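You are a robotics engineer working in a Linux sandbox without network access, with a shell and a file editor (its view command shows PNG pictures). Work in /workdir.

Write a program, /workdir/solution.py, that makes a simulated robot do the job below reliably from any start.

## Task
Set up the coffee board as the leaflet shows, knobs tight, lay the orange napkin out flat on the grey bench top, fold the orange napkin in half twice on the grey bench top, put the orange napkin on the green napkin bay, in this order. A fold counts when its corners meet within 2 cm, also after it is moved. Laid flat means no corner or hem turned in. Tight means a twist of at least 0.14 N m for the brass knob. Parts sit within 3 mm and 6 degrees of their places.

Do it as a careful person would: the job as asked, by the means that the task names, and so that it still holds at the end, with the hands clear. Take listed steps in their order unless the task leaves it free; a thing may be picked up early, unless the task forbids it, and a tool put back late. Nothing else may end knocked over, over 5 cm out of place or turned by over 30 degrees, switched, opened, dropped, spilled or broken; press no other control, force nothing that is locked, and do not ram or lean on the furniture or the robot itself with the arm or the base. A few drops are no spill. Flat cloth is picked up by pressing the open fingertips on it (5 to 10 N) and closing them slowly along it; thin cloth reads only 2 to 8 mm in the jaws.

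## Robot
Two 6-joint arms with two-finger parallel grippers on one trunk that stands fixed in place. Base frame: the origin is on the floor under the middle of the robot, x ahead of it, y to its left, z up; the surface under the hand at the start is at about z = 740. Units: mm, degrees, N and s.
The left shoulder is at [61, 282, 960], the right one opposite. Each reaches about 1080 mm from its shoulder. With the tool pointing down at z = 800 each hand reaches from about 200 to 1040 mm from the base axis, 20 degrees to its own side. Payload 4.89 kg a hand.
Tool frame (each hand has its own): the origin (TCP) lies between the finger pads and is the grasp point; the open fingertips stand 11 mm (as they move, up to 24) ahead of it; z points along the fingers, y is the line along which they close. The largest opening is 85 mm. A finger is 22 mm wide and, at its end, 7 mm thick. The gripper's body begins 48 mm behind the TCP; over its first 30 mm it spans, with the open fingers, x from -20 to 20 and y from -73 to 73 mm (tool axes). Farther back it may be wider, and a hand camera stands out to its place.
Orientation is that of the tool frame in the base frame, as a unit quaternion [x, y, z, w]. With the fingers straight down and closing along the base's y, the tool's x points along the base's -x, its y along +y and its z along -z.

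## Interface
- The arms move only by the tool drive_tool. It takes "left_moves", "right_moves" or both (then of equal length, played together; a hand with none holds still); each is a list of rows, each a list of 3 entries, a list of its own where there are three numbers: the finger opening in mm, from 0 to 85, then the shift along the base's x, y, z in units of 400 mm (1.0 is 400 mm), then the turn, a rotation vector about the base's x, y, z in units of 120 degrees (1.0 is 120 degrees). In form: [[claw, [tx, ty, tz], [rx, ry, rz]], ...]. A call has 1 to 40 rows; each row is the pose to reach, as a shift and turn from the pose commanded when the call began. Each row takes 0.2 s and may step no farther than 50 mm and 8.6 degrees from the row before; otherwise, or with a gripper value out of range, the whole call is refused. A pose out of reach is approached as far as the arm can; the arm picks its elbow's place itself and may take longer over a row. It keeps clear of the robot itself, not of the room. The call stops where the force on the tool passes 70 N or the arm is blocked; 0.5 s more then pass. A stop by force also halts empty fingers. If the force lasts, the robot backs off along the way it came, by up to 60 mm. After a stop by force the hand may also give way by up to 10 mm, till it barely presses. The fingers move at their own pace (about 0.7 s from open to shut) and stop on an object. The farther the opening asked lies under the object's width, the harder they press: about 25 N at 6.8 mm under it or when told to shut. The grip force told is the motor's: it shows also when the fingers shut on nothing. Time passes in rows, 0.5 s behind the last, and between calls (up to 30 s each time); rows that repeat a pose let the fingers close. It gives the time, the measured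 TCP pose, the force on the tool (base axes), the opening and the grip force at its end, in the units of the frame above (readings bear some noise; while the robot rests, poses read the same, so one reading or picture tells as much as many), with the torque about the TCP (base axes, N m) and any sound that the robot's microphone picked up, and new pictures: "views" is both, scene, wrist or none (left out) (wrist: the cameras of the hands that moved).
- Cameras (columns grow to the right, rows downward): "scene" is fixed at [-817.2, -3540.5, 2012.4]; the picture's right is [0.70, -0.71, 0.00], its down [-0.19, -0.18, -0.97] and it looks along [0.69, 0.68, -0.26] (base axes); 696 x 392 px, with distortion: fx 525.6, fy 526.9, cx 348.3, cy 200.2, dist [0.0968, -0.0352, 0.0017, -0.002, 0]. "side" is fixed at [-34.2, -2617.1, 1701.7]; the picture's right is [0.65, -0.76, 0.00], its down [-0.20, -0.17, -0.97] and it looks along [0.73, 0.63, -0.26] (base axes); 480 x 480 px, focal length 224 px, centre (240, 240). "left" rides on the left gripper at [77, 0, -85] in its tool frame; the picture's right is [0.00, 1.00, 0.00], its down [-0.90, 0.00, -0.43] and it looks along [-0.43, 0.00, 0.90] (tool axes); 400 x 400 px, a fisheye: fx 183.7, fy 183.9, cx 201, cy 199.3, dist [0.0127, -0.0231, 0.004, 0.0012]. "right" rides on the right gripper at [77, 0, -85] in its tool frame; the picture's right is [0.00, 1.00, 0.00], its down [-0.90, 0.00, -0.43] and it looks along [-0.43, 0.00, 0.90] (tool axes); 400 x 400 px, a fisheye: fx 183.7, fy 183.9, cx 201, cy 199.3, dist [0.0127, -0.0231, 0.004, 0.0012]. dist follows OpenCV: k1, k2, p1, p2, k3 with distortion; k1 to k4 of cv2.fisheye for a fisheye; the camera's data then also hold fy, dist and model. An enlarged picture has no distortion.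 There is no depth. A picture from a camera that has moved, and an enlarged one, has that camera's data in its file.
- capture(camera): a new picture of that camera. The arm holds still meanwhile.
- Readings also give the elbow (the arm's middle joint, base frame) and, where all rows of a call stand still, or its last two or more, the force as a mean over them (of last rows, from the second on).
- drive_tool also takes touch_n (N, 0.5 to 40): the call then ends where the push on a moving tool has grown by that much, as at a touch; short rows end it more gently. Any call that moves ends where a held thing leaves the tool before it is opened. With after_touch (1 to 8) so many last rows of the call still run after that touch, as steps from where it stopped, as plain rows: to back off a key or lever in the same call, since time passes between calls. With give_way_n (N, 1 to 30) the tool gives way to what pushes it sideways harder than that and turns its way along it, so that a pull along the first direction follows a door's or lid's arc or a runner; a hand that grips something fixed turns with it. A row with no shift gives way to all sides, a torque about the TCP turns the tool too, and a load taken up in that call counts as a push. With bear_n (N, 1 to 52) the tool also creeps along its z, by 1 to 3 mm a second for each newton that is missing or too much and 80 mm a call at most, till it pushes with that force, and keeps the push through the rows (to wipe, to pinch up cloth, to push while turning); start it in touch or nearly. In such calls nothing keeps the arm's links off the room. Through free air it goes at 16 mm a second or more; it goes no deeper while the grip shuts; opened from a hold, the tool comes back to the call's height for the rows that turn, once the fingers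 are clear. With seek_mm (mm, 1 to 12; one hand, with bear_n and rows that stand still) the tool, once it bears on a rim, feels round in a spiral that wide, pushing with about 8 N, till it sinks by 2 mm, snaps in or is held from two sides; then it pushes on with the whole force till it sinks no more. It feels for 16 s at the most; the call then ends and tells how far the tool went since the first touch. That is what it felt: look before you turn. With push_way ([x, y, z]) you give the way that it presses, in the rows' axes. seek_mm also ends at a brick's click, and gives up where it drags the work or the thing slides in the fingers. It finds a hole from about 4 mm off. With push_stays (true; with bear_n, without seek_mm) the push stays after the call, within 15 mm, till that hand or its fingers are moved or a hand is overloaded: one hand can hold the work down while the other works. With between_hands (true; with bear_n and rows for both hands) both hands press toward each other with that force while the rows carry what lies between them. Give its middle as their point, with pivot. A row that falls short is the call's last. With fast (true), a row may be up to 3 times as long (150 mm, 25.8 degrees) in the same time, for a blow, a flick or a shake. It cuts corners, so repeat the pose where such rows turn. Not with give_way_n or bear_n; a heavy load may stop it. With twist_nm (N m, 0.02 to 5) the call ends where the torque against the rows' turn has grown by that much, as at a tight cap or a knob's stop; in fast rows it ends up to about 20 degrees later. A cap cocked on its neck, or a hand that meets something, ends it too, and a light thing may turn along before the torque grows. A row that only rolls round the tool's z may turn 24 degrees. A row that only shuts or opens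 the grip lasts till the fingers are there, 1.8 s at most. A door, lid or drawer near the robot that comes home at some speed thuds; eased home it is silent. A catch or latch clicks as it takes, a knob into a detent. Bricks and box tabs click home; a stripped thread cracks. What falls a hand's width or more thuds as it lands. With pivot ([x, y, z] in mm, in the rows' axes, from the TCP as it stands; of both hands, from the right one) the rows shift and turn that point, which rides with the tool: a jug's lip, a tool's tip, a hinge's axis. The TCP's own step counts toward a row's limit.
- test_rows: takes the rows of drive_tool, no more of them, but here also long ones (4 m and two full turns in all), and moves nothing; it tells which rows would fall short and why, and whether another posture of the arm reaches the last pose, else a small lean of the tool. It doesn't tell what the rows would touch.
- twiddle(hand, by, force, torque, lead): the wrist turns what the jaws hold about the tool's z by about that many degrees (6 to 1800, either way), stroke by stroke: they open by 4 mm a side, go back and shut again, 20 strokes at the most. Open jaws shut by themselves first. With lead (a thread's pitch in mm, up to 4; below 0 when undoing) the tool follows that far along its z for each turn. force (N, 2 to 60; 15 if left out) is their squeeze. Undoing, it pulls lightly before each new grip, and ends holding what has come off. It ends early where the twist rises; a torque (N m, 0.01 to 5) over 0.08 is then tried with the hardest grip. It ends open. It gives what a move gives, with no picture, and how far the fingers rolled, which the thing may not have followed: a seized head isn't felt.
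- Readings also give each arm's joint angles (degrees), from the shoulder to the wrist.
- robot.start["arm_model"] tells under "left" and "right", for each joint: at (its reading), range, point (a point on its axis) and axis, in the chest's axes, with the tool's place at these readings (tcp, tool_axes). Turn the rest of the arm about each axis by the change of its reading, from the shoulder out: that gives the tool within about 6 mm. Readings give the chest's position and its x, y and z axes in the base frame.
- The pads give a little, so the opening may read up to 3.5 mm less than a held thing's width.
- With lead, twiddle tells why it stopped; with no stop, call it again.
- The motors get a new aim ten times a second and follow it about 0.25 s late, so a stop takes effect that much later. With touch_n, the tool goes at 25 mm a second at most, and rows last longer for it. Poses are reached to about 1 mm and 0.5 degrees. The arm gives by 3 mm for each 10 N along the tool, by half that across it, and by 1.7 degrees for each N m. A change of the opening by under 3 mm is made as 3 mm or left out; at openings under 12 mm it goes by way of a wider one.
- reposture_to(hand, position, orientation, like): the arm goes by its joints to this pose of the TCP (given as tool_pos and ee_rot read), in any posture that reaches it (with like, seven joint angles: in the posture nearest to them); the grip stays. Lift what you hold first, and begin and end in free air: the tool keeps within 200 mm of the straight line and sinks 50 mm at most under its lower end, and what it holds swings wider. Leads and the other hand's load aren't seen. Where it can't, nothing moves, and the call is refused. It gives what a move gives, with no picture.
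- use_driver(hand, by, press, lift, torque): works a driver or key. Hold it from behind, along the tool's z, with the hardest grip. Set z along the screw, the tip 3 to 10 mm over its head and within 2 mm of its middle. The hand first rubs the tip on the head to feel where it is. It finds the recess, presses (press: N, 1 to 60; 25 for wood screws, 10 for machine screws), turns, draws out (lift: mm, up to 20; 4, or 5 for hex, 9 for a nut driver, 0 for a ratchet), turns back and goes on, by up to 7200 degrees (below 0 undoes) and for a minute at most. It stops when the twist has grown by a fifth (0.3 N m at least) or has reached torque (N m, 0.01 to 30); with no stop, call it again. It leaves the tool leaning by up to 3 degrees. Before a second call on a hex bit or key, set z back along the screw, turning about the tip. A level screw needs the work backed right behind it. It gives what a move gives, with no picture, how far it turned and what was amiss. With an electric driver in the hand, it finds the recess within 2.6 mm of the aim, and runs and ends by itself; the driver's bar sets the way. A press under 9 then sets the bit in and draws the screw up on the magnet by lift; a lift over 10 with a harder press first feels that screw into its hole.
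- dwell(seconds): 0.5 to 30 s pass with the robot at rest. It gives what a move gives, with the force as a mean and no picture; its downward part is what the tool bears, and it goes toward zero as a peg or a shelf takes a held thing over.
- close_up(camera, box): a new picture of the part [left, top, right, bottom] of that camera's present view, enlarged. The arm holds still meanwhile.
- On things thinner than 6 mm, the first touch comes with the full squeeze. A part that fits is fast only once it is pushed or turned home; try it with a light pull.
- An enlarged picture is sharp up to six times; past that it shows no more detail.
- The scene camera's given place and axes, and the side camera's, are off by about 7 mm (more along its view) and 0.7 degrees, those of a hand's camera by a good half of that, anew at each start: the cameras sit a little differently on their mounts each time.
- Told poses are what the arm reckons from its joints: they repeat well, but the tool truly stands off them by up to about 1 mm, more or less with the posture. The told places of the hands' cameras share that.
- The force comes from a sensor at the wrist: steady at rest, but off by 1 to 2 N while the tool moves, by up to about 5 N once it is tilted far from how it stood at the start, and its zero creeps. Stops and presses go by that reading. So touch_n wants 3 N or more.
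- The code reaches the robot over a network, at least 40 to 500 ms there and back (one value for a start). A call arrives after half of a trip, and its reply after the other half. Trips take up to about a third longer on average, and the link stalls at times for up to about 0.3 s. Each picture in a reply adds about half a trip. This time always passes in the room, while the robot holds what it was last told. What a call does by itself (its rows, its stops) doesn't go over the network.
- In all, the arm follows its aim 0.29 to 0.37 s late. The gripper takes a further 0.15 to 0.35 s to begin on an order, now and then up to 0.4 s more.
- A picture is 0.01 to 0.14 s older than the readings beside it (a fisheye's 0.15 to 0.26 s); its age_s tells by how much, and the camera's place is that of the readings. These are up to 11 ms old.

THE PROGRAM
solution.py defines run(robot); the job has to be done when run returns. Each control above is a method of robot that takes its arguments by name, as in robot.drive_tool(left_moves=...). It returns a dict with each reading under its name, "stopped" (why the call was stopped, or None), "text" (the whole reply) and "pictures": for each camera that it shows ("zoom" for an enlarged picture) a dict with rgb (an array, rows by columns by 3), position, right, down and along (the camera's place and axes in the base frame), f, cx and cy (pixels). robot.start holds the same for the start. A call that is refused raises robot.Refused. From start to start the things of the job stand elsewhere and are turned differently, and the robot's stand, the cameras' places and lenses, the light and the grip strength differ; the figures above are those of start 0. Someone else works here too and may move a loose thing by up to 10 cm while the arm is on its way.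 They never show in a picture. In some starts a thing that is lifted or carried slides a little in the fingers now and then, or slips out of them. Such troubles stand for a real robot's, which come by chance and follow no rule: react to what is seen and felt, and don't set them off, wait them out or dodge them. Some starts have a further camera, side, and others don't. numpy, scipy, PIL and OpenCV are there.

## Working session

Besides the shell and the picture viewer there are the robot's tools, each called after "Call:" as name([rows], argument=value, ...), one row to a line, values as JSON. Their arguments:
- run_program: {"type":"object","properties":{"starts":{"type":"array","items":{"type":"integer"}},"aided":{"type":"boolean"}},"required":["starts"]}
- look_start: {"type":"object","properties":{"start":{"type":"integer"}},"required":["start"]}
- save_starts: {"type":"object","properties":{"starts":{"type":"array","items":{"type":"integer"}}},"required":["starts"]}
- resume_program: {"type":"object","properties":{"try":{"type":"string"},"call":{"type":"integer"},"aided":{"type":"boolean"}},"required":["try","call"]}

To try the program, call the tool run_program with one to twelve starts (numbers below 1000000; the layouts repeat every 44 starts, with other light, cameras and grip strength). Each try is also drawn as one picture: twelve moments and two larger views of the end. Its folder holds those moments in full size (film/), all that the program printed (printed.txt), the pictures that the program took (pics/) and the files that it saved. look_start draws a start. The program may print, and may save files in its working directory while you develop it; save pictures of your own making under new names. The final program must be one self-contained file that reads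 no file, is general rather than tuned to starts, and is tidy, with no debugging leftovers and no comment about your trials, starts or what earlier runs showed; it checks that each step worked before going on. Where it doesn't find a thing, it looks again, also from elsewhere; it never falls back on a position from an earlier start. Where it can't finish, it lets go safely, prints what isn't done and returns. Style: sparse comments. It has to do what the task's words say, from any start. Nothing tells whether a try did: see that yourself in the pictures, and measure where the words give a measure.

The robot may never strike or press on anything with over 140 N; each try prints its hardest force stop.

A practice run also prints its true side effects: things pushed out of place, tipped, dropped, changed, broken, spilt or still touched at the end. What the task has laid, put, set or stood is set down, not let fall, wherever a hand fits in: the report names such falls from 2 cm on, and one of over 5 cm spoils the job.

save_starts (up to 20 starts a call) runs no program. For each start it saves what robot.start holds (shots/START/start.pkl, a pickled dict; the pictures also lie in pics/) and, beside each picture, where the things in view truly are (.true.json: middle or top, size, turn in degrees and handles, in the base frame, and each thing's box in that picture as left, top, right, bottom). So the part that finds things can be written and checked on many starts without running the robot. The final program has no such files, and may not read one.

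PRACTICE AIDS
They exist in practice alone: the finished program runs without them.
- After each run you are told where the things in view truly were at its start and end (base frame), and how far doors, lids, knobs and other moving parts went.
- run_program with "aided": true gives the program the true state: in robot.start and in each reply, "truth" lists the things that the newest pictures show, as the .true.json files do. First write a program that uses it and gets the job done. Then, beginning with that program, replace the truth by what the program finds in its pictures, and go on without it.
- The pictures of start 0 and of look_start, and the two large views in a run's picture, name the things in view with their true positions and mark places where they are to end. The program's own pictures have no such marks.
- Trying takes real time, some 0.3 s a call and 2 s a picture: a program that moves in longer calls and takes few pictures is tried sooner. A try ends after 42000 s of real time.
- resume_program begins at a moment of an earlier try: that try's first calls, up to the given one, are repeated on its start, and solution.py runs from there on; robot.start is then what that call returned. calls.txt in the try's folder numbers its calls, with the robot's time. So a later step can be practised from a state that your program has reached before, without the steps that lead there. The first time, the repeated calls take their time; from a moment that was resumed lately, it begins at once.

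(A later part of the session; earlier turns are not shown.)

```bash
cd /workdir && cat src/c_fit.py src/d_things.py
```

```text
# ---------------------------------------------------------------- edge models

class Place:
    """Where a thing stands: the middle of its underside, and its orientation."""

    def __init__(self, pos, rot=0.0):
        self.pos, self.rot = np.array(pos, float), rot if isinstance(rot, Rot) else spin(rot)

    @property
    def yaw(self):
        return heading(self.rot.apply([1, 0, 0]))

    @property
    def lean(self):
        return np.degrees(np.arccos(np.clip(self.rot.apply(UP)[2], -1, 1)))

    def world(self, points):
        return np.asarray(points, float) @ self.rot.as_matrix().T + self.pos

    def local(self, points):
        return (np.asarray(points, float) - self.pos) @ self.rot.as_matrix()

    def __mul__(self, inner):
        return Place(self.world(inner.pos), self.rot * inner.rot)

    def inverse(self):
        return Place(self.local(np.zeros(3)), self.rot.inv())


def faced(points, along, *faces):
    """Edge points with their direction, seen wherever one of the adjoining faces is."""
    pairs = np.stack([points, points + 0.5 * unit(along)], 1)
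    return lambda eye: pairs[np.any([(unit(eye - points) * face).sum(-1) > 0.08 for face in faces], 0)]


def rim(radius, z, centre=(0, 0), wall=0):
    """A level circle; with wall, only where the outer (1) or inner (-1) wall above it shows."""
    angles = np.linspace(0, 360, int(np.clip(2.2 * radius, 12, 48)), endpoint=False)
    return faced(at(centre, z) + radius * way(angles), way(angles + 90), wall * way(angles) if wall else UP)


def bar(a, b, *faces):
    a, b = np.array(a, float), np.array(b, float)
    count = int(np.clip(norm(b - a) / 3, 5, 24))
    return faced(a + np.outer((np.arange(count) + 0.7) / (count + 0.4), b - a), b - a, *(faces or [UP]))


def oblong(half, z, centre=(0, 0), foot=None):
    """A level rectangle; with foot, also the block's edges down to that height."""
    corners = [at(np.multiply(half, signs) + centre, z) for signs in ((1, -1), (1, 1), (-1, 1), (-1, -1))]
    edges = []
    for k, corner in enumerate(corners):
        after = corners[(k + 1) % 4]
        edges.append(bar(corner, after))
        if foot is not None:
            edges.append(bar(corner, at(corner, foot), way(90 * k), way(90 * k - 90)))
        if foot == 0:
            edges.append(bar(at(corner, 0), at(after, 0), way(90 * k)))
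    return edges


def flank(r0, z0, r1, z1):
    """The two outlines of a cone or cylinder."""
    def seen(eye):
        cosine = (r0 + (r1 - r0) / (z1 - z0) * (eye[2] - z0)) / norm(eye[:2])
        if abs(cosine) > 0.9:
            return np.zeros((0, 2, 3))
        sides = [way(heading(eye) + sign * np.degrees(np.arccos(cosine))) for sign in (1, -1)]
        return np.concatenate([bar(r0 * s + z0 * UP, r1 * s + z1 * UP, unit(eye))(eye) for s in sides])
    return seen


def tube(a, b, radius):
    def seen(eye):
        side = radius * unit(np.cross(np.subtract(b, a), eye - a))
        return np.concatenate([bar(a + s, b + s, unit(eye - a))(eye) for s in (side, -side)])
    return seen


def outline(model, place, view):
    eye = place.local(view.eye)
    return np.concatenate([edge(eye) for edge in model])


def edge_profiles(view, pairs, reach):
    """Edge strength across each projected model edge, from reach (mm) before it to reach after it."""
    pixels = view.project(pairs)
    along = unit(pixels[:, 1] - pixels[:, 0])
    across, pixels = along[:, ::-1] * [1, -1], pixels[:, 0]
    scale = view.focal[0] / np.median(norm(pairs[:, 0] - view.eye))
    half = int(np.ceil(max(reach * scale, 1.5))) + 4
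    steps = np.arange(-half, half + 1.0)
    line = pixels[:, None] + steps[:, None] * across[:, None]
    colours = np.mean([view.sample(line + k * along[:, None]) for k in (-2, -1, 0, 1, 2)], 0)
    slope = norm(ndimage.gaussian_filter1d(colours, 1.0, axis=1, order=1))
    strength = slope / (norm(colours).mean(1, keepdims=True) + 60)
    return pixels, across, steps[3:-3], strength[:, 3:-3], scale


def match(view, pairs, reach):
    """For each model edge point the picture's nearest strong edge, and a weight."""
    pixels, across, steps, strength, scale = edge_profiles(view, pairs, reach)
    before, here, after = strength[:, :-2], strength[:, 1:-1], strength[:, 2:]
    merit = np.sqrt(here) * (here >= before) * (here > after) * np.exp(-0.8 * (steps[1:-1] / steps[-1]) ** 2)
    pick = np.arange(len(pairs)), merit.argmax(1)
    offset = steps[1:-1][pick[1]] + ((after - before) / np.maximum(2 * (2 * here - before - after), 1e-9))[pick]
    weight = np.clip(here[pick] / 0.02 - 0.3, 0, 1) * (merit[pick] > 0) * view.shows(pairs[:, 0])
    offset = np.where(weight > 0, offset, 0)
    return pixels + offset[:, None] * across, across, weight, np.abs(offset) < max(1.0, 0.4 * scale)


def support(model, place, view):
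    """The share of the model's edges that the picture bears out."""
    pairs = place.world(outline(model, place, view))
    _, _, weight, near = match(view, pairs, 0.6)
    seen = view.shows(pairs[:, 0])
    return float((weight * near).sum() / max(seen.sum(), 0.5 * len(seen)))


def fit(model, place, views, slack, reaches=(3, 1.5, 0.8, 0.5), axes=None, mount=False):
    """Pulls the model onto the edges in the views; slack is the doubt in x, y, z and the turns about them."""
    axes = axes or Place(place.pos)
    hand = views[0].hand
    slack = np.r_[slack, [3, 3, 3, 0.5, 0.5, 0.5] if mount else np.zeros(6)]
    free, change = np.flatnonzero(slack), np.zeros(12)

    def moved(change):
        for view in views if mount else ():
            view.mounted(change[6:])
        return axes * Place(change[:3], Rot.from_rotvec(change[3:6], degrees=True)) * axes.inverse() * place

    def misses(change):
        trial = moved(change)
        return np.concatenate([((view.project(trial.world(pairs[:, 0])) - found[0]) * found[1]).sum(1)
                               for view, pairs, found in zip(views, edges, matches)])

    change[6:] = hand.mount
    for reach in reaches:
        trial = moved(change)
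        edges = [outline(model, trial, view) for view in views]
        matches = [match(view, trial.world(pairs), reach) for view, pairs in zip(views, edges)]
        sure = np.concatenate([found[2] for found in matches])
        width = np.concatenate([np.full(len(pairs), max(0.5, 0.3 * reach * view.focal[0] / norm(trial.pos - view.eye)))
                                for view, pairs in zip(views, edges)])
        start = misses(change)
        slopes = np.column_stack([(misses(change + 0.01 * np.eye(12)[k]) - start) / 0.01 for k in free])
        step = np.zeros(len(free))
        for _ in range(6):
            weight = sure / (1 + ((start + slopes @ step) / width) ** 2) / (4 * width ** 2)
            step = -np.linalg.solve(slopes.T @ (slopes * weight[:, None]) + np.diag(slack[free] ** -2.0),
                                    slopes.T @ (weight * start) + change[free] / slack[free] ** 2)
        change[free] += step
    if mount:
        hand.mount = change[6:]
    return moved(change)


# ---------------------------------------------------------------- the things

class Kind:
    """A kind of thing: its edges, coloured spots, solids (x, y, half x, half y, rounding, top) and grip."""

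    def __init__(self, name, edges, spots, solids, period=0, grip=None):
        self.name, self.edges, self.period = name, edges, period
        self.spots = {tone: np.array(points, float) for tone, points in spots.items()}
        self.solids = np.array(solids, float)
        self.width, self.depth, self.sides = grip or (None, None, None)
        self.height = self.solids[:, 5].max()
        self.radius = (norm(np.abs(self.solids[:, :2]) + self.solids[:, 2:4]) + self.solids[:, 4]).max()
        self.points = np.concatenate([edge(400 * (way(a) + UP))[::3, 0] for edge in edges for a in (40, 160, 280)])
        half = self.solids[0, 2:4]
        self.discs = (dots(np.linspace(-1, 1, 3) * (half[0] - half[1]), (0,), 0), half[1] * 2 ** 0.5) if half.any() \
            else ([(0, 0, 0)], self.radius)
        corners = way(np.arange(22.5, 360, 45))[:, :2]
        self.shell = np.array([at(solid[:2] + np.sign(c) * solid[2:4] + 1.08 * solid[4] * c, z)
                               for solid in self.solids for c in corners for z in (0, solid[5])])

    def hull(self, place, margin=0.0):
        """The modelled edges in the world, spread sideways by a margin."""
        return (place.world(self.points)[:, None] + ring(np.zeros(3), margin, 4 if margin else 1)).reshape(-1, 3)


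def pot(name, outer, height, foot, spots, depth):
    edges = [rim(outer, height), rim(outer - 3, height), flank(foot, 2, outer, height - 2), rim(foot, 0, wall=1)]
    return Kind(name, edges, spots, [(0, 0, 0, 0, outer, height)], grip=(2 * outer, depth, None))


def page(s, t):
    """A point of the leaning leaflet, from its lower right corner."""
    return np.array([s, t * np.sin(np.radians(30)), 0.8 + t * np.cos(np.radians(30))])


SOCKETS = [(35, 48), (150, 48)]
WELLS = {"mug": (92.5, 48, 30), "sugar pot": (32, -58, 24), "milk pot": (96, -58, 22), "glass": (158, -58, 19)}
BAY = np.array([-98.0, 0.0, 8.0])

BOARD = Kind("board",
             [*oblong((195, 100), 16), bar((-9, -88, 16), (-9, 88, 16)),
              *[rim(r, 16, (x, y)) for x, y, r in WELLS.values()],
              *[edge for socket in SOCKETS for edge in oblong((10.4, 10.4), 27, socket)]],
             {"green": dots((-165, -98, -30), (-65, 65), 8), "wood": dots((5, 65, 125, 185), (-90, -10, 90), 16)},
             [(93, 0, 102, 100, 0, 16), (-191, 0, 4, 100, 0, 16), (-98, 95, 90, 5, 0, 16), (-98, -95, 90, 5, 0, 16),
              *[(x, y, 10.4, 10.4, 0, 27) for x, y in SOCKETS]], 360)
LEAFLET = Kind("leaflet",
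               [*[bar(page(-151.7, t), page(-17.2, t)) for t in (0, 10.7, 80)],
                *[bar(page(s, 12), page(s, 78)) for s in (0, -17.2, -88.4, -151.7)]],
               {"green": [page(s, t) for s in (-140, -100) for t in (23, 68)] + [page(-268, 54)],
                "pale": [page(s, t) for s in (-7, -162, -310) for t in (25, 75)]},
               [(-210, 110 + t / 2, 210, 110 - t / 2, 0, (t + 18) * 1.74) for t in range(0, 150, 15)], 360)
HOLDER = Kind("post holder", oblong((50, 25), 24, foot=0),
              {"wood": dots((-43, 0, 43), (-18, 18), 24), "plain": dots((-66, 66), (0,), 24) + [(0, 38, 24), (0, -38, 0)]},
              [(0, 0, 50, 25, 0, 24)], 180, (50, 6, (0,)))
STUD = [flank(2.9, 121, 2.9, 128), rim(2, 130)]
POST = Kind("post", [*oblong((7, 7), 110, foot=0), flank(2.9, 113, 2.9, 127), rim(2, 130)],
            {"dark": [(0, 0, z) for z in (30, 45, 60, 75, 90, 105)], "brass": [(0, 0, z) for z in (114, 120, 126)]},
            [(0, 0, 7, 7, 0, 110), (0, 0, 0, 0, 3, 130)], 90, (14, 78, (0, 90)))
BRIDGE = Kind("bridge", [*oblong((70, 34), 10), rim(23.2, 10), rim(3.8, 10, (57.5, 0)), rim(3.8, 10, (-57.5, 0))],
              {"brown": dots((-62, -35, 35, 62), (-24, 24), 10), "plain": dots((-8, 8), (0,), 5)},
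              [(0, 0, 70, 34, 0, 10)], 180, (68, 1.5, (0,)))
KNOB = Kind("knob", [rim(10.6, 15.5), rim(10.8, 0, wall=1), flank(10.8, 1, 10.8, 13)],
            {"brass": ring(12 * UP, 5, 6), "plain": ring(8 * UP, 20, 6)}, [(0, 0, 0, 0, 11, 17)], 0, (21.5, 3, None))
HANDLE = [np.array(p, float) for p in ((0, -31, 51), (0, -42, 50), (0, -45.7, 44), (0, -45.7, 23))]
MUG = Kind("mug", [rim(29, 60), rim(26, 60), flank(29, 2, 29, 58), rim(29, 0, wall=1),
                   tube(*HANDLE[:2], 2.8), tube(*HANDLE[2:], 2.8)],
           {"red": np.r_[ring(60 * UP, 27.5, 8), dots((0,), (-34, -37, -40, -43, -45), 50)], "plain": ring(60 * UP, 12, 4)},
           [(0, 0, 0, 0, 29, 60), (0, -38, 0, 9, 3, 52)], 360, (58, 38, (35, 45, 60, 90, 120, 135, 145)))
DRIPPER = Kind("dripper", [rim(37, 62), rim(34, 62), flank(24.5, 34, 35.4, 60), rim(29, 11.5, wall=1)],
               {"pale": np.r_[ring(62 * UP, 35.5, 8), ring(62 * UP, 20, 4)]}, [(0, 0, 0, 0, 37, 62)], 0, (73.5, 48, None))
FILTER = Kind("filter", [rim(38, 44.8), rim(27.4, 44.8), rim(38, 42, wall=1)],
              {"black": ring(45 * UP, 33, 8), "brass": ring(45 * UP, 17, 6)}, [(0, 0, 0, 0, 38, 45)], 0, (76, 36, None))
LID = Kind("lid", [rim(23.9, 10.2), rim(23.9, 6.6, wall=1), flank(7, 12, 7, 22)],
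           {"brown": np.r_[ring(10 * UP, 17, 8), [(0, 0, 15)]], "plain": ring(8 * UP, 34, 6)},
           [(0, 0, 0, 0, 24, 11), (0, 0, 0, 0, 7, 24)], 0, (14, 13, None))
SUGAR = pot("sugar pot", 23, 40, 23, {"dim": ring(40 * UP, 12, 6), "plain": ring(40 * UP, 21.5, 8)}, 14)
MILK = pot("milk pot", 21, 55, 21, {"black": ring(55 * UP, 14, 8), "plain": ring(55 * UP, 19.5, 8)}, 28)
GLASS = pot("glass", 21, 62, 18, {"blue": np.r_[ring(62 * UP, 19.5, 8), ring(45 * UP, 9, 4)]}, 36)
COUNTS = {BOARD: 1, LEAFLET: 1, HOLDER: 1, BRIDGE: 1, FILTER: 1, MUG: 1, GLASS: 1, DRIPPER: 1, LID: 1, MILK: 1, SUGAR: 1,
          KNOB: 2, POST: 2}


class Chart:
    """One picture laid out on the bench's level, for sweeping a model over it."""

    def __init__(self, view, grid):
        self.view, self.grid = view, grid
        points = grid.points(BENCH)
        self.seen = view.shows(points).astype(np.float32)
        self.tones = view.tones(points)
        slopes = [ndimage.gaussian_filter(self.tones * [1, 0.8, 0.8], (0.8, 0.8, 0), order=order)
                  for order in ((1, 0, 0), (0, 1, 0))]
        across = [np.minimum(norm(slopes[0] * c + slopes[1] * s) / 0.1, 1.5) for c, s, _ in way(np.arange(4) * 45.0)]
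        self.layers = {k: cv2.dilate(np.clip(across[k] - across[k - 2], 0, 1).astype(np.float32), np.ones((3, 3)))
                       * self.seen for k in range(4)}

    def layer(self, key):
        if key not in self.layers:
            self.layers[key] = likeness(self.tones, key).astype(np.float32) * self.seen
        return self.layers[key]

    def sweep(self, keys, offsets, region):
        """The mean of the layers at the offsets, for a thing standing at each cell of the region."""
        eye, total, count = self.view.eye, 0, 0
        for key, offset in zip(keys, offsets):
            scale = (eye[2] - BENCH) / (eye[2] - offset[2])
            row, column = self.grid.cells(eye[:2] + (region.low + offset[:2] - eye[:2]) * scale)
            step = scale * region.pitch / self.grid.pitch
            matrix = np.array([[step, 0, column], [0, step, row]])
            value, seen = [cv2.warpAffine(image, matrix, region.shape[::-1], flags=cv2.WARP_INVERSE_MAP)
                           for image in (self.layer(key), self.seen)]
            total, count = total + value, count + seen
        return total / np.maximum(count, 0.7 * len(offsets))

    def search(self, kind, region, z=BENCH, yaws=None, most=4):
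        """The likeliest places of a thing of this kind, best first."""
        yaws = np.arange(0, kind.period or 1, 15.0) if yaws is None else yaws
        narrow = max(region.shape) * region.pitch < 100
        eye = self.view.eye - region.place(np.array(region.shape) / 2, 0) if narrow else np.array([0, 0.01, 1e4])
        scores = []
        for yaw in yaws:
            place = Place(z * UP, yaw)
            pairs = place.world(np.concatenate([edge(place.local(eye)) for edge in kind.edges]))
            pairs = pairs[::len(pairs) // 50 + 1]
            flat = (pairs - eye) / (eye[2] - pairs[..., 2:])
            turns = np.round(heading((flat[:, 1] - flat[:, 0]).T) / 45 + 2).astype(int) % 4
            score = 0.1 + self.sweep(turns, pairs[:, 0], region)
            for tone, points in kind.spots.items():
                score = score * (0.1 + 0.9 * self.sweep([tone] * len(points), place.world(points), region))
            scores.append(cv2.GaussianBlur(score, (3, 3), 0))
        best = np.max(scores, 0)
        peaks = np.argwhere(best >= ndimage.maximum_filter(best, int(24 / region.pitch) | 1))
        peaks = sorted(map(tuple, peaks), key=lambda cell: -best[cell])[:most]
        return [(best[cell], Place(region.place(cell, z), yaws[np.argmax([s[cell] for s in scores])])) for cell in peaks]


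def colouring(kind, place, view):
    """How well the worst of the thing's colours shows."""
    shares = []
    for tone, points in kind.spots.items():
        points = place.world(points)
        seen = view.shows(points)
        shares.append((likeness(view.tones(points), tone) * seen).sum() / max(seen.sum(), 0.5 * len(seen)))
    return min(shares)
```

```bash
cd /workdir && cat src/e_scene.py src/f_moves.py
```

```text
# ---------------------------------------------------------------- what stands where

class Thing:
    """A thing in its place; seat is its place on the board once it is fitted, held its place in the hand."""

    def __init__(self, kind, place):
        self.kind, self.place, self.seat, self.held, self.gripped = kind, place, None, None, None

    def gaps(self, points):
        """Level and upright distances of points from each of the thing's solids."""
        local, solids = self.place.local(points)[..., None, :], self.kind.solids
        beyond = np.abs(local[..., :2] - solids[:, :2]) - solids[:, 2:4]
        return norm(np.maximum(beyond, 0)) + np.minimum(beyond.max(-1), 0) - solids[:, 4], local[..., 2] - solids[:, 5]

    def silhouette(self, view):
        return cv2.convexHull(np.clip(view.project(self.place.world(self.kind.shell)), -4000, 4000).astype(np.int32))


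def body(hand, pos, turn, opening):
    """Points on the underside of the hand and wrist."""
    half, end = opening / 2, tip(opening)
    finger = np.array([(11, half, end), (11, half + 7, end), (11, half + 13, end - 6), (13, half + 14, end - 38),
                       (15, half + 33, end - 47), (15, half + 32, end - 62), (14, 61 + half / 4.5, end - 85)])
    points = [finger * [x, y, 1] for x in (1, 0, -1) for y in (1, -1)]
    points += [dots((-20, 20), (-20, 0, 20), -48), dots((-56, -40, 66, 82), (-15, 0, 15), -84),
               dots((96,), (-14, 14), -105), ring(-102 * UP, 38), ring(-190 * UP, 45, 8)]
    rot = frame(*turn)
    joint, wrist = hand.posture(pos, rot)[3], pos - rot.apply(hand.length * UP)
    shell = np.r_[ring(-35 * UP, 55, 6), [-68 * UP]]
    return np.concatenate([rot.apply(np.concatenate(points)) + pos, joint + shell, (joint + wrist) / 2 + shell])


def doubt(kind, shift=2.0, turn=3.0, rise=0.0, lean=0.0):
    return [shift, shift, rise, lean, lean, turn if kind.period else 0]


def borne_out(kind, place, view, expected):
    """Whether the picture shows the thing there; colours fade in the hand's shadow, so edges do for a known one."""
    edges, colours = support(kind.edges, place, view), colouring(kind, place, view)
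    log('   check', kind.name, place.pos, round(place.yaw, 1), edges, colours)  #dev
    keep(kind.name.replace(' ', '_'), view, (place.pos, place.rot.as_quat()))  #dev
    if kind is LEAFLET:
        return edges > 0.4 and edges + colours > 0.95
    if kind is POST:
        return edges > 0.66
    return edges > 0.61 and (expected or colours > 0.3) or kind is KNOB and min(edges, colours) > 0.44


def by_handle(view, pos):
    """The mug's likely places: turned to where its handle shows redder than what lies to either side."""
    yaws = np.arange(0, 360, 2.0)
    loop = np.array([(r, z) for r in (35, 38, 41) for z in (50.5, 16.5)] + [(44, 48), (44, 19)] + [(45.7, z) for z in range(24, 45, 5)])
    points = pos + loop[:, 1:] * UP + way(yaws - 90)[:, None] * loop[:, :1]
    colours = view.sample(view.project(points)) / view.hand.white
    red = (colours[..., 0] - colours[..., 1]) / (colours[..., 0] + colours[..., 1] + 0.1)
    climb = (view.eye - points) * ((60 - loop[:, 1]) / (view.eye[2] - points[..., 2]))[..., None]
    seen = view.shows(points) & np.all([norm((points + s * climb - pos)[..., :2]) > 30 for s in np.linspace(0, 1, 6)], 0)
    sides = [np.roll(red, by, 0) for by in (-7, 7)]
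    contrast = (np.clip(red - (np.maximum(*sides) + np.mean(sides, 0)) / 2, -0.1, 0.3) * seen).sum(1) / np.maximum(seen.sum(1), 6)
    log('   handle', yaws[contrast.argmax()], contrast.max(), np.sort(contrast[np.abs(wrap(yaws - yaws[contrast.argmax()])) > 15])[-1])  #dev
    return [Place(pos, yaws[contrast.argmax()] + by) for by in (0, -4, 4) if contrast.max() > 0.06]


def pinpoint(hand, kind, guess, reach, expected=False, view=None):
    """The exact place of a thing that should stand near the guess, or None."""
    turns = range(0, 360, 45) if kind is MUG else (0,)
    view = view or close_up(hand, [kind.hull(guess * Place(np.zeros(3), turn), reach / 2 + 3) for turn in turns])
    extent = norm(kind.points[:, :2]).max()
    pitch = max(1.0, extent / 70)
    corners = view.lift(view.project(kind.hull(guess, reach + 14)), BENCH)
    corners = np.clip(corners, guess.pos - 500, guess.pos + 500)
    chart = Chart(view, Grid(corners.min(0), corners.max(0), pitch))
    spread = np.degrees(min(reach / extent, 0.75))
    yaws = guess.yaw + np.linspace(-spread, spread, 9) if kind.period else [guess.yaw]
    _, place = chart.search(kind, Grid.around(guess.pos, reach, pitch), guess.pos[2], yaws, 1)[0]
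    slack, reaches = doubt(kind, lean=1.0 * (kind is POST)), np.array([2, 1.2, 0.7, 0.5]) * pitch

    def best(starts):
        return max((fit(kind.edges, start, [view], slack, reaches) for start in starts),
                   key=lambda place: support(kind.edges, place, view), default=None)

    place = best([place, Place(guess.pos, guess.yaw)])
    if kind is MUG:
        place = best(by_handle(view, place.pos))
    if kind is LID and guess.pos[2] > BENCH + 20:
        slack = doubt(kind, rise=0.5, lean=3)
        place = best([place, guess] + [Place(place.pos + 3 * UP, Rot.from_rotvec(8 * axis, degrees=True))
                                       for axis in ring(np.zeros(3), 1, 6) if guess.lean < 3])
    return place if place and borne_out(kind, place, view, expected) else None


class Scene:
    AREA = Grid((400, -480), (1120, 880), 3.0)

    def __init__(self, bot):
        self.bot, self.things, self.cloth, self.fronts = bot, [], np.zeros((0, 3)), []
        self.napkin, self.hems = None, 0.0  # the napkin's middle, and the way that its loose corners point

    @property
    def front(self):
        if not self.fronts:
            raise Trouble("the bench's front edge was not found")
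        return np.median(self.fronts)

    def all(self, kind):
        return [thing for thing in self.things if thing.kind is kind]

    def one(self, kind):
        if not self.all(kind):
            raise Trouble(f"the {kind.name} was not found")
        return self.all(kind)[0]

    def move_board(self, place):
        self.one(BOARD).place = place
        for thing in self.things:
            if thing.seat is not None:
                thing.place = place * thing.seat

    def missing(self):
        return [kind for kind, count in COUNTS.items() if len(self.all(kind)) < count]

    def room(self, spots, skip=()):
        """Level distance of bench spots from the nearest thing, the napkin and the front edge."""
        gaps = [thing.gaps(spots)[0].min(-1) for thing in self.things if thing not in skip]
        if len(self.cloth):
            gaps.append(norm(spots[..., None, :2] - self.cloth[:, :2]).min(-1) - 12)
        return np.min(gaps + [spots[..., 0] - self.front - 25], 0)

    def room_for(self, thing, spots, yaw):
        """The gap that would be left round the thing if it stood at these spots."""
        centres, radius = thing.kind.discs
        return self.room(spots[..., None, :] + spin(yaw).apply(centres), [thing]).min(-1) - radius

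    def crowding(self, points, skip=()):
        """How tight it is for points that come straight down to these places; infinite if they would touch."""
        if points[:, 2].min() < BENCH + 0.8:
            return np.inf
        cost = 0.0
        for thing in self.things:
            if thing not in skip and norm(thing.place.pos - points[0]) < thing.kind.radius + 380:
                level, upright = thing.gaps(points)
                gap = np.maximum(level, 4 * upright).min()
                cost += np.inf if gap < 2.5 else np.exp(-gap / 8)
        low = points[points[:, 2] < BENCH + 50]
        if len(low) and len(self.cloth):
            cost += 0.4 * np.exp(-norm(low[:, None, :2] - self.cloth[:, :2]).min() / 15)
        return cost

    def headroom(self, points, skip=(), margin=18):
        """By how much the points must be raised to pass over everything near them."""
        need = BENCH + 75 - points[..., 2].min()
        for thing in self.things:
            if thing not in skip:
                level, upright = thing.gaps(points)
                need = max(need, np.where(level < margin, margin - upright, -np.inf).max())
        return need

    def open_to(self, view, points, skip=()):
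        """Which points the picture shows, with no known thing before or behind them."""
        hidden = np.zeros(view.rgb.shape[:2], np.uint8)
        for thing in self.things:
            if thing not in skip:
                cv2.fillConvexPoly(hidden, thing.silhouette(view), 255)
        return view.shows(points) & (view.sample(view.project(points), cv2.dilate(hidden, np.ones((5, 5)))) == 0)

    def note_cloth(self, view):
        """Brings what is known of the napkin's place up to date."""
        grid = Grid(self.AREA.low - 40, (1000, 700), 4.0)
        points = grid.points(BENCH + 4)
        orange = self.open_to(view, points) & (likeness(view.tones(points), "orange") > 0.5)
        labels, _ = ndimage.label(ndimage.binary_opening(orange, iterations=2))
        areas = np.bincount(labels[labels > 0], minlength=1) * grid.pitch ** 2
        kept = self.cloth[~self.open_to(view, self.cloth)] if len(self.cloth) else self.cloth
        self.cloth = np.r_[kept, points[::3, ::3][(areas[labels] > 3000)[::3, ::3]]]

    def note_front(self, view):
        """Finds the bench's front edge: the first long straight edge on the way to the robot."""
        xs, ys = np.arange(380.0, 580, 2), np.arange(-200.0, 200, 8) + view.eye[1]
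        best = []
        for slope in np.linspace(-0.08, 0.08, 9):
            points = np.stack(np.broadcast_arrays(xs[:, None] + slope * (ys - ys.mean()), ys, BENCH), -1)
            step = norm(ndimage.gaussian_filter1d(view.tones(points), 1.0, axis=0, order=1))
            sharp = step - ndimage.median_filter(step, (11, 1)) > 0.012
            best.append((sharp & view.shows(points)).sum(1) / np.maximum(view.shows(points).sum(1), 25))
        share = np.max(best, 0)
        lines = xs[share > 0.75]
        if len(lines):
            self.fronts.append(lines[lines > lines.max() - 10].mean())

    def taken(self, kind, place, view):
        """Whether a likely place is merely a known thing, or a drawing on the leaflet."""
        for thing in self.things:
            if kind is LEAFLET:
                if thing.kind is BOARD and thing.place.local(place.pos)[1] < 105:
                    return True
            elif thing.kind is LEAFLET:
                if cv2.pointPolygonTest(thing.silhouette(view), view.project(place.pos).tolist(), False) > 0:
                    return True
            elif thing.gaps(place.pos)[0].min() < 5 and not (thing.kind is HOLDER and place.pos[2] > BENCH + 3):
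                return True
        return False

    def scan(self, hand, kinds=COUNTS):
        """Looks for whatever is still missing in what the hand's camera sees now."""
        view = picture(hand)
        if hand.white is None:
            balance(view)
        keep('scan', view)  #dev
        chart = Chart(view, Grid(self.AREA.low - 40, (1300, 930), 2.0))
        for kind in [kind for kind in self.missing() if kind in kinds]:
            yaws = np.arange(-115, -64, 5.0) if kind in (BOARD, LEAFLET) else [0.0] if kind is POST else None
            found = chart.search(kind, self.AREA, yaws=yaws, most=8)
            if kind is POST:
                found = [(1, holder.place * Place((x, 0, 6))) for holder in self.all(HOLDER) for x in (-28, 28)] + found
            found = [place for score, place in found if score > 0.15 and not self.taken(kind, place, view)]
            for guess in found[:COUNTS[kind] + 1 + 2 * (kind is POST)]:
                if kind in self.missing() and not self.taken(kind, guess, view) and view.shows(kind.hull(guess)).mean() > 0.6:
                    place = pinpoint(hand, kind, guess, 6 if guess.pos[2] > BENCH else 14)
                    if place is not None and not self.taken(kind, place, view):
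                        self.things.append(Thing(kind, place))
        self.note_cloth(view)
        if hand.mount.any():
            self.note_front(view)


# ---------------------------------------------------------------- moving about

def within_reach(hand, pos, turn):
    pos = np.array(pos, float)
    for _ in range(80):
        if hand.posture(pos, frame(*turn))[0] > 4:
            break
        pos += 5 * unit(at(hand.base - pos, 0)) * (1 if norm((pos - hand.base)[:2]) > 600 else -1)
    return pos


def guarded(reply):
    if reply["stopped"]:
        raise Trouble(f"a move was stopped: {reply['stopped']}")


def way_to(scene, hand, goal, turn, opening=None, load=None):
    """Stops that lead up, across and down to the goal, no higher than the things on the way demand."""
    start, goal = hand.pos, np.asarray(goal, float)
    turn = hand.unwound(start, hand.turn, goal, (list(turn) + [0.0, 0.0])[:3])
    level = 0.0
    for s in np.linspace(0, 1, int(max(norm((goal - start)[:2]) / 15, np.abs(turn - hand.turn).max() / 10)) + 2):
        pos, lean = at(start + (goal - start) * s, 900), hand.turn + (turn - hand.turn) * s
        points = body(hand, pos, lean, max(hand.width, opening or 0))
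        if load is not None:
            points = np.r_[points, load.kind.hull(Place(pos, frame(*lean)) * load.held)]
        level = max(level, 900 + scene.headroom(points, [load]))
    high = [at(start, max(level, start[2])), at(goal, max(level, goal[2]))]
    return [(within_reach(hand, high[0], hand.turn),), (within_reach(hand, high[1], turn), turn, opening), (goal,), (None,), (None,)]


def travel(scene, hand, goal, turn, opening=None, load=None):
    guarded(hand.go(*way_to(scene, hand, goal, turn, opening, load)))


def park(scene, hand):
    """Takes a hand out of the other's way."""
    spot = np.array([430.0, 90 + hand.side * 560, 1010.0])
    if norm(hand.pos - spot) > 30:
        travel(scene, hand, spot, (0, 0), 85)


def look_over(scene, hand, spot, yaw=0.0, z=1080.0):
    """Holds the camera high over a spot, or as near to that as the arm reaches."""
    park(scene, hand.other)
    turn = (yaw, np.interp(spot[0], (600, 700), (0, 10)))
    travel(scene, hand, within_reach(hand, at(spot, z) + 60 * way(yaw), turn), turn, 85)


def calibrate(scene, hand):
    """Finds how the camera really sits on the hand, from several views of the board."""
    board = scene.one(BOARD)
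    park(scene, hand.other)
    middle, views = board.place.world([93, 0, 16]), []
    for yaw, offset in ((0, (-40, 60, 290)), (75, (10, 70, 190)), (150, (-70, 30, 240)), (-75, (-30, -110, 230)),
                        (0, (20, -90, 180)), (-150, (-90, -10, 210))):
        pos = within_reach(hand, middle + offset, (yaw, 0))
        if hand.reaches(pos, (yaw, 0), 0):
            travel(scene, hand, pos, (yaw, 0), 85)
            views.append(close_up(hand, ring(middle, 125)))
            keep('cal', views[-1])  #dev
    place = fit(BOARD.edges, board.place, views, [8, 8, 0, 0, 0, 2], (9, 7, 5, 4, 3, 2, 1.2, 0.8, 0.5), mount=True)
    log('calibrated', hand.name, hand.mount, place.pos, place.yaw, np.array([support(BOARD.edges, place, v) for v in views]))  #dev
    if np.median([support(BOARD.edges, place, view) for view in views]) < 0.7:
        hand.mount = np.zeros(6)
        return False
    board.place = place
    return True


def find_all(scene, kinds=COUNTS, near=None):
    """Looks from one place after another until none of these kinds is missing."""
    left, right = scene.bot.hands
    spots = [(left, (700, 300), 0), (right, (780, -120), 0), (left, (600, 560), 20), (right, (620, -150), -20),
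             (left, (620, 80), -20), (right, (850, 0), 50), (right, (850, -300), -50), (left, (800, 620), 40),
             (left, (520, 300), 0), (left, (560, 720), 0), (right, (520, -50), 0)]
    if near is not None:
        spots = [(left if near[1] > 60 else right, near, yaw) for yaw in (0, 60)] + spots
    for hand, spot, yaw in spots:
        if not set(kinds) & set(scene.missing()):
            break
        look_over(scene, hand, spot, yaw)
        scene.scan(hand, kinds)
    log('missing', [k.name for k in scene.missing() if k in kinds])  #dev


def survey(scene):
    scene.bot.together(*[[(at(hand.pos, max(hand.pos[2], 1060)), None, 85)] for hand in scene.bot.hands])
    find_all(scene, [BOARD, LEAFLET])
    for hand, spots in zip(scene.bot.hands, ([(580, 200), (580, 500)], [(580, -60), (800, -120)])):
        if not any(calibrate(scene, hand) for _ in range(2)):
            raise Trouble(f"the {hand.name} camera could not be checked against the board")
        for spot in spots:
            look_over(scene, hand, spot)
            scene.scan(hand, [kind for kind in COUNTS if hand.side < 0 or kind not in (HOLDER, POST, KNOB)])
    find_all(scene)
```

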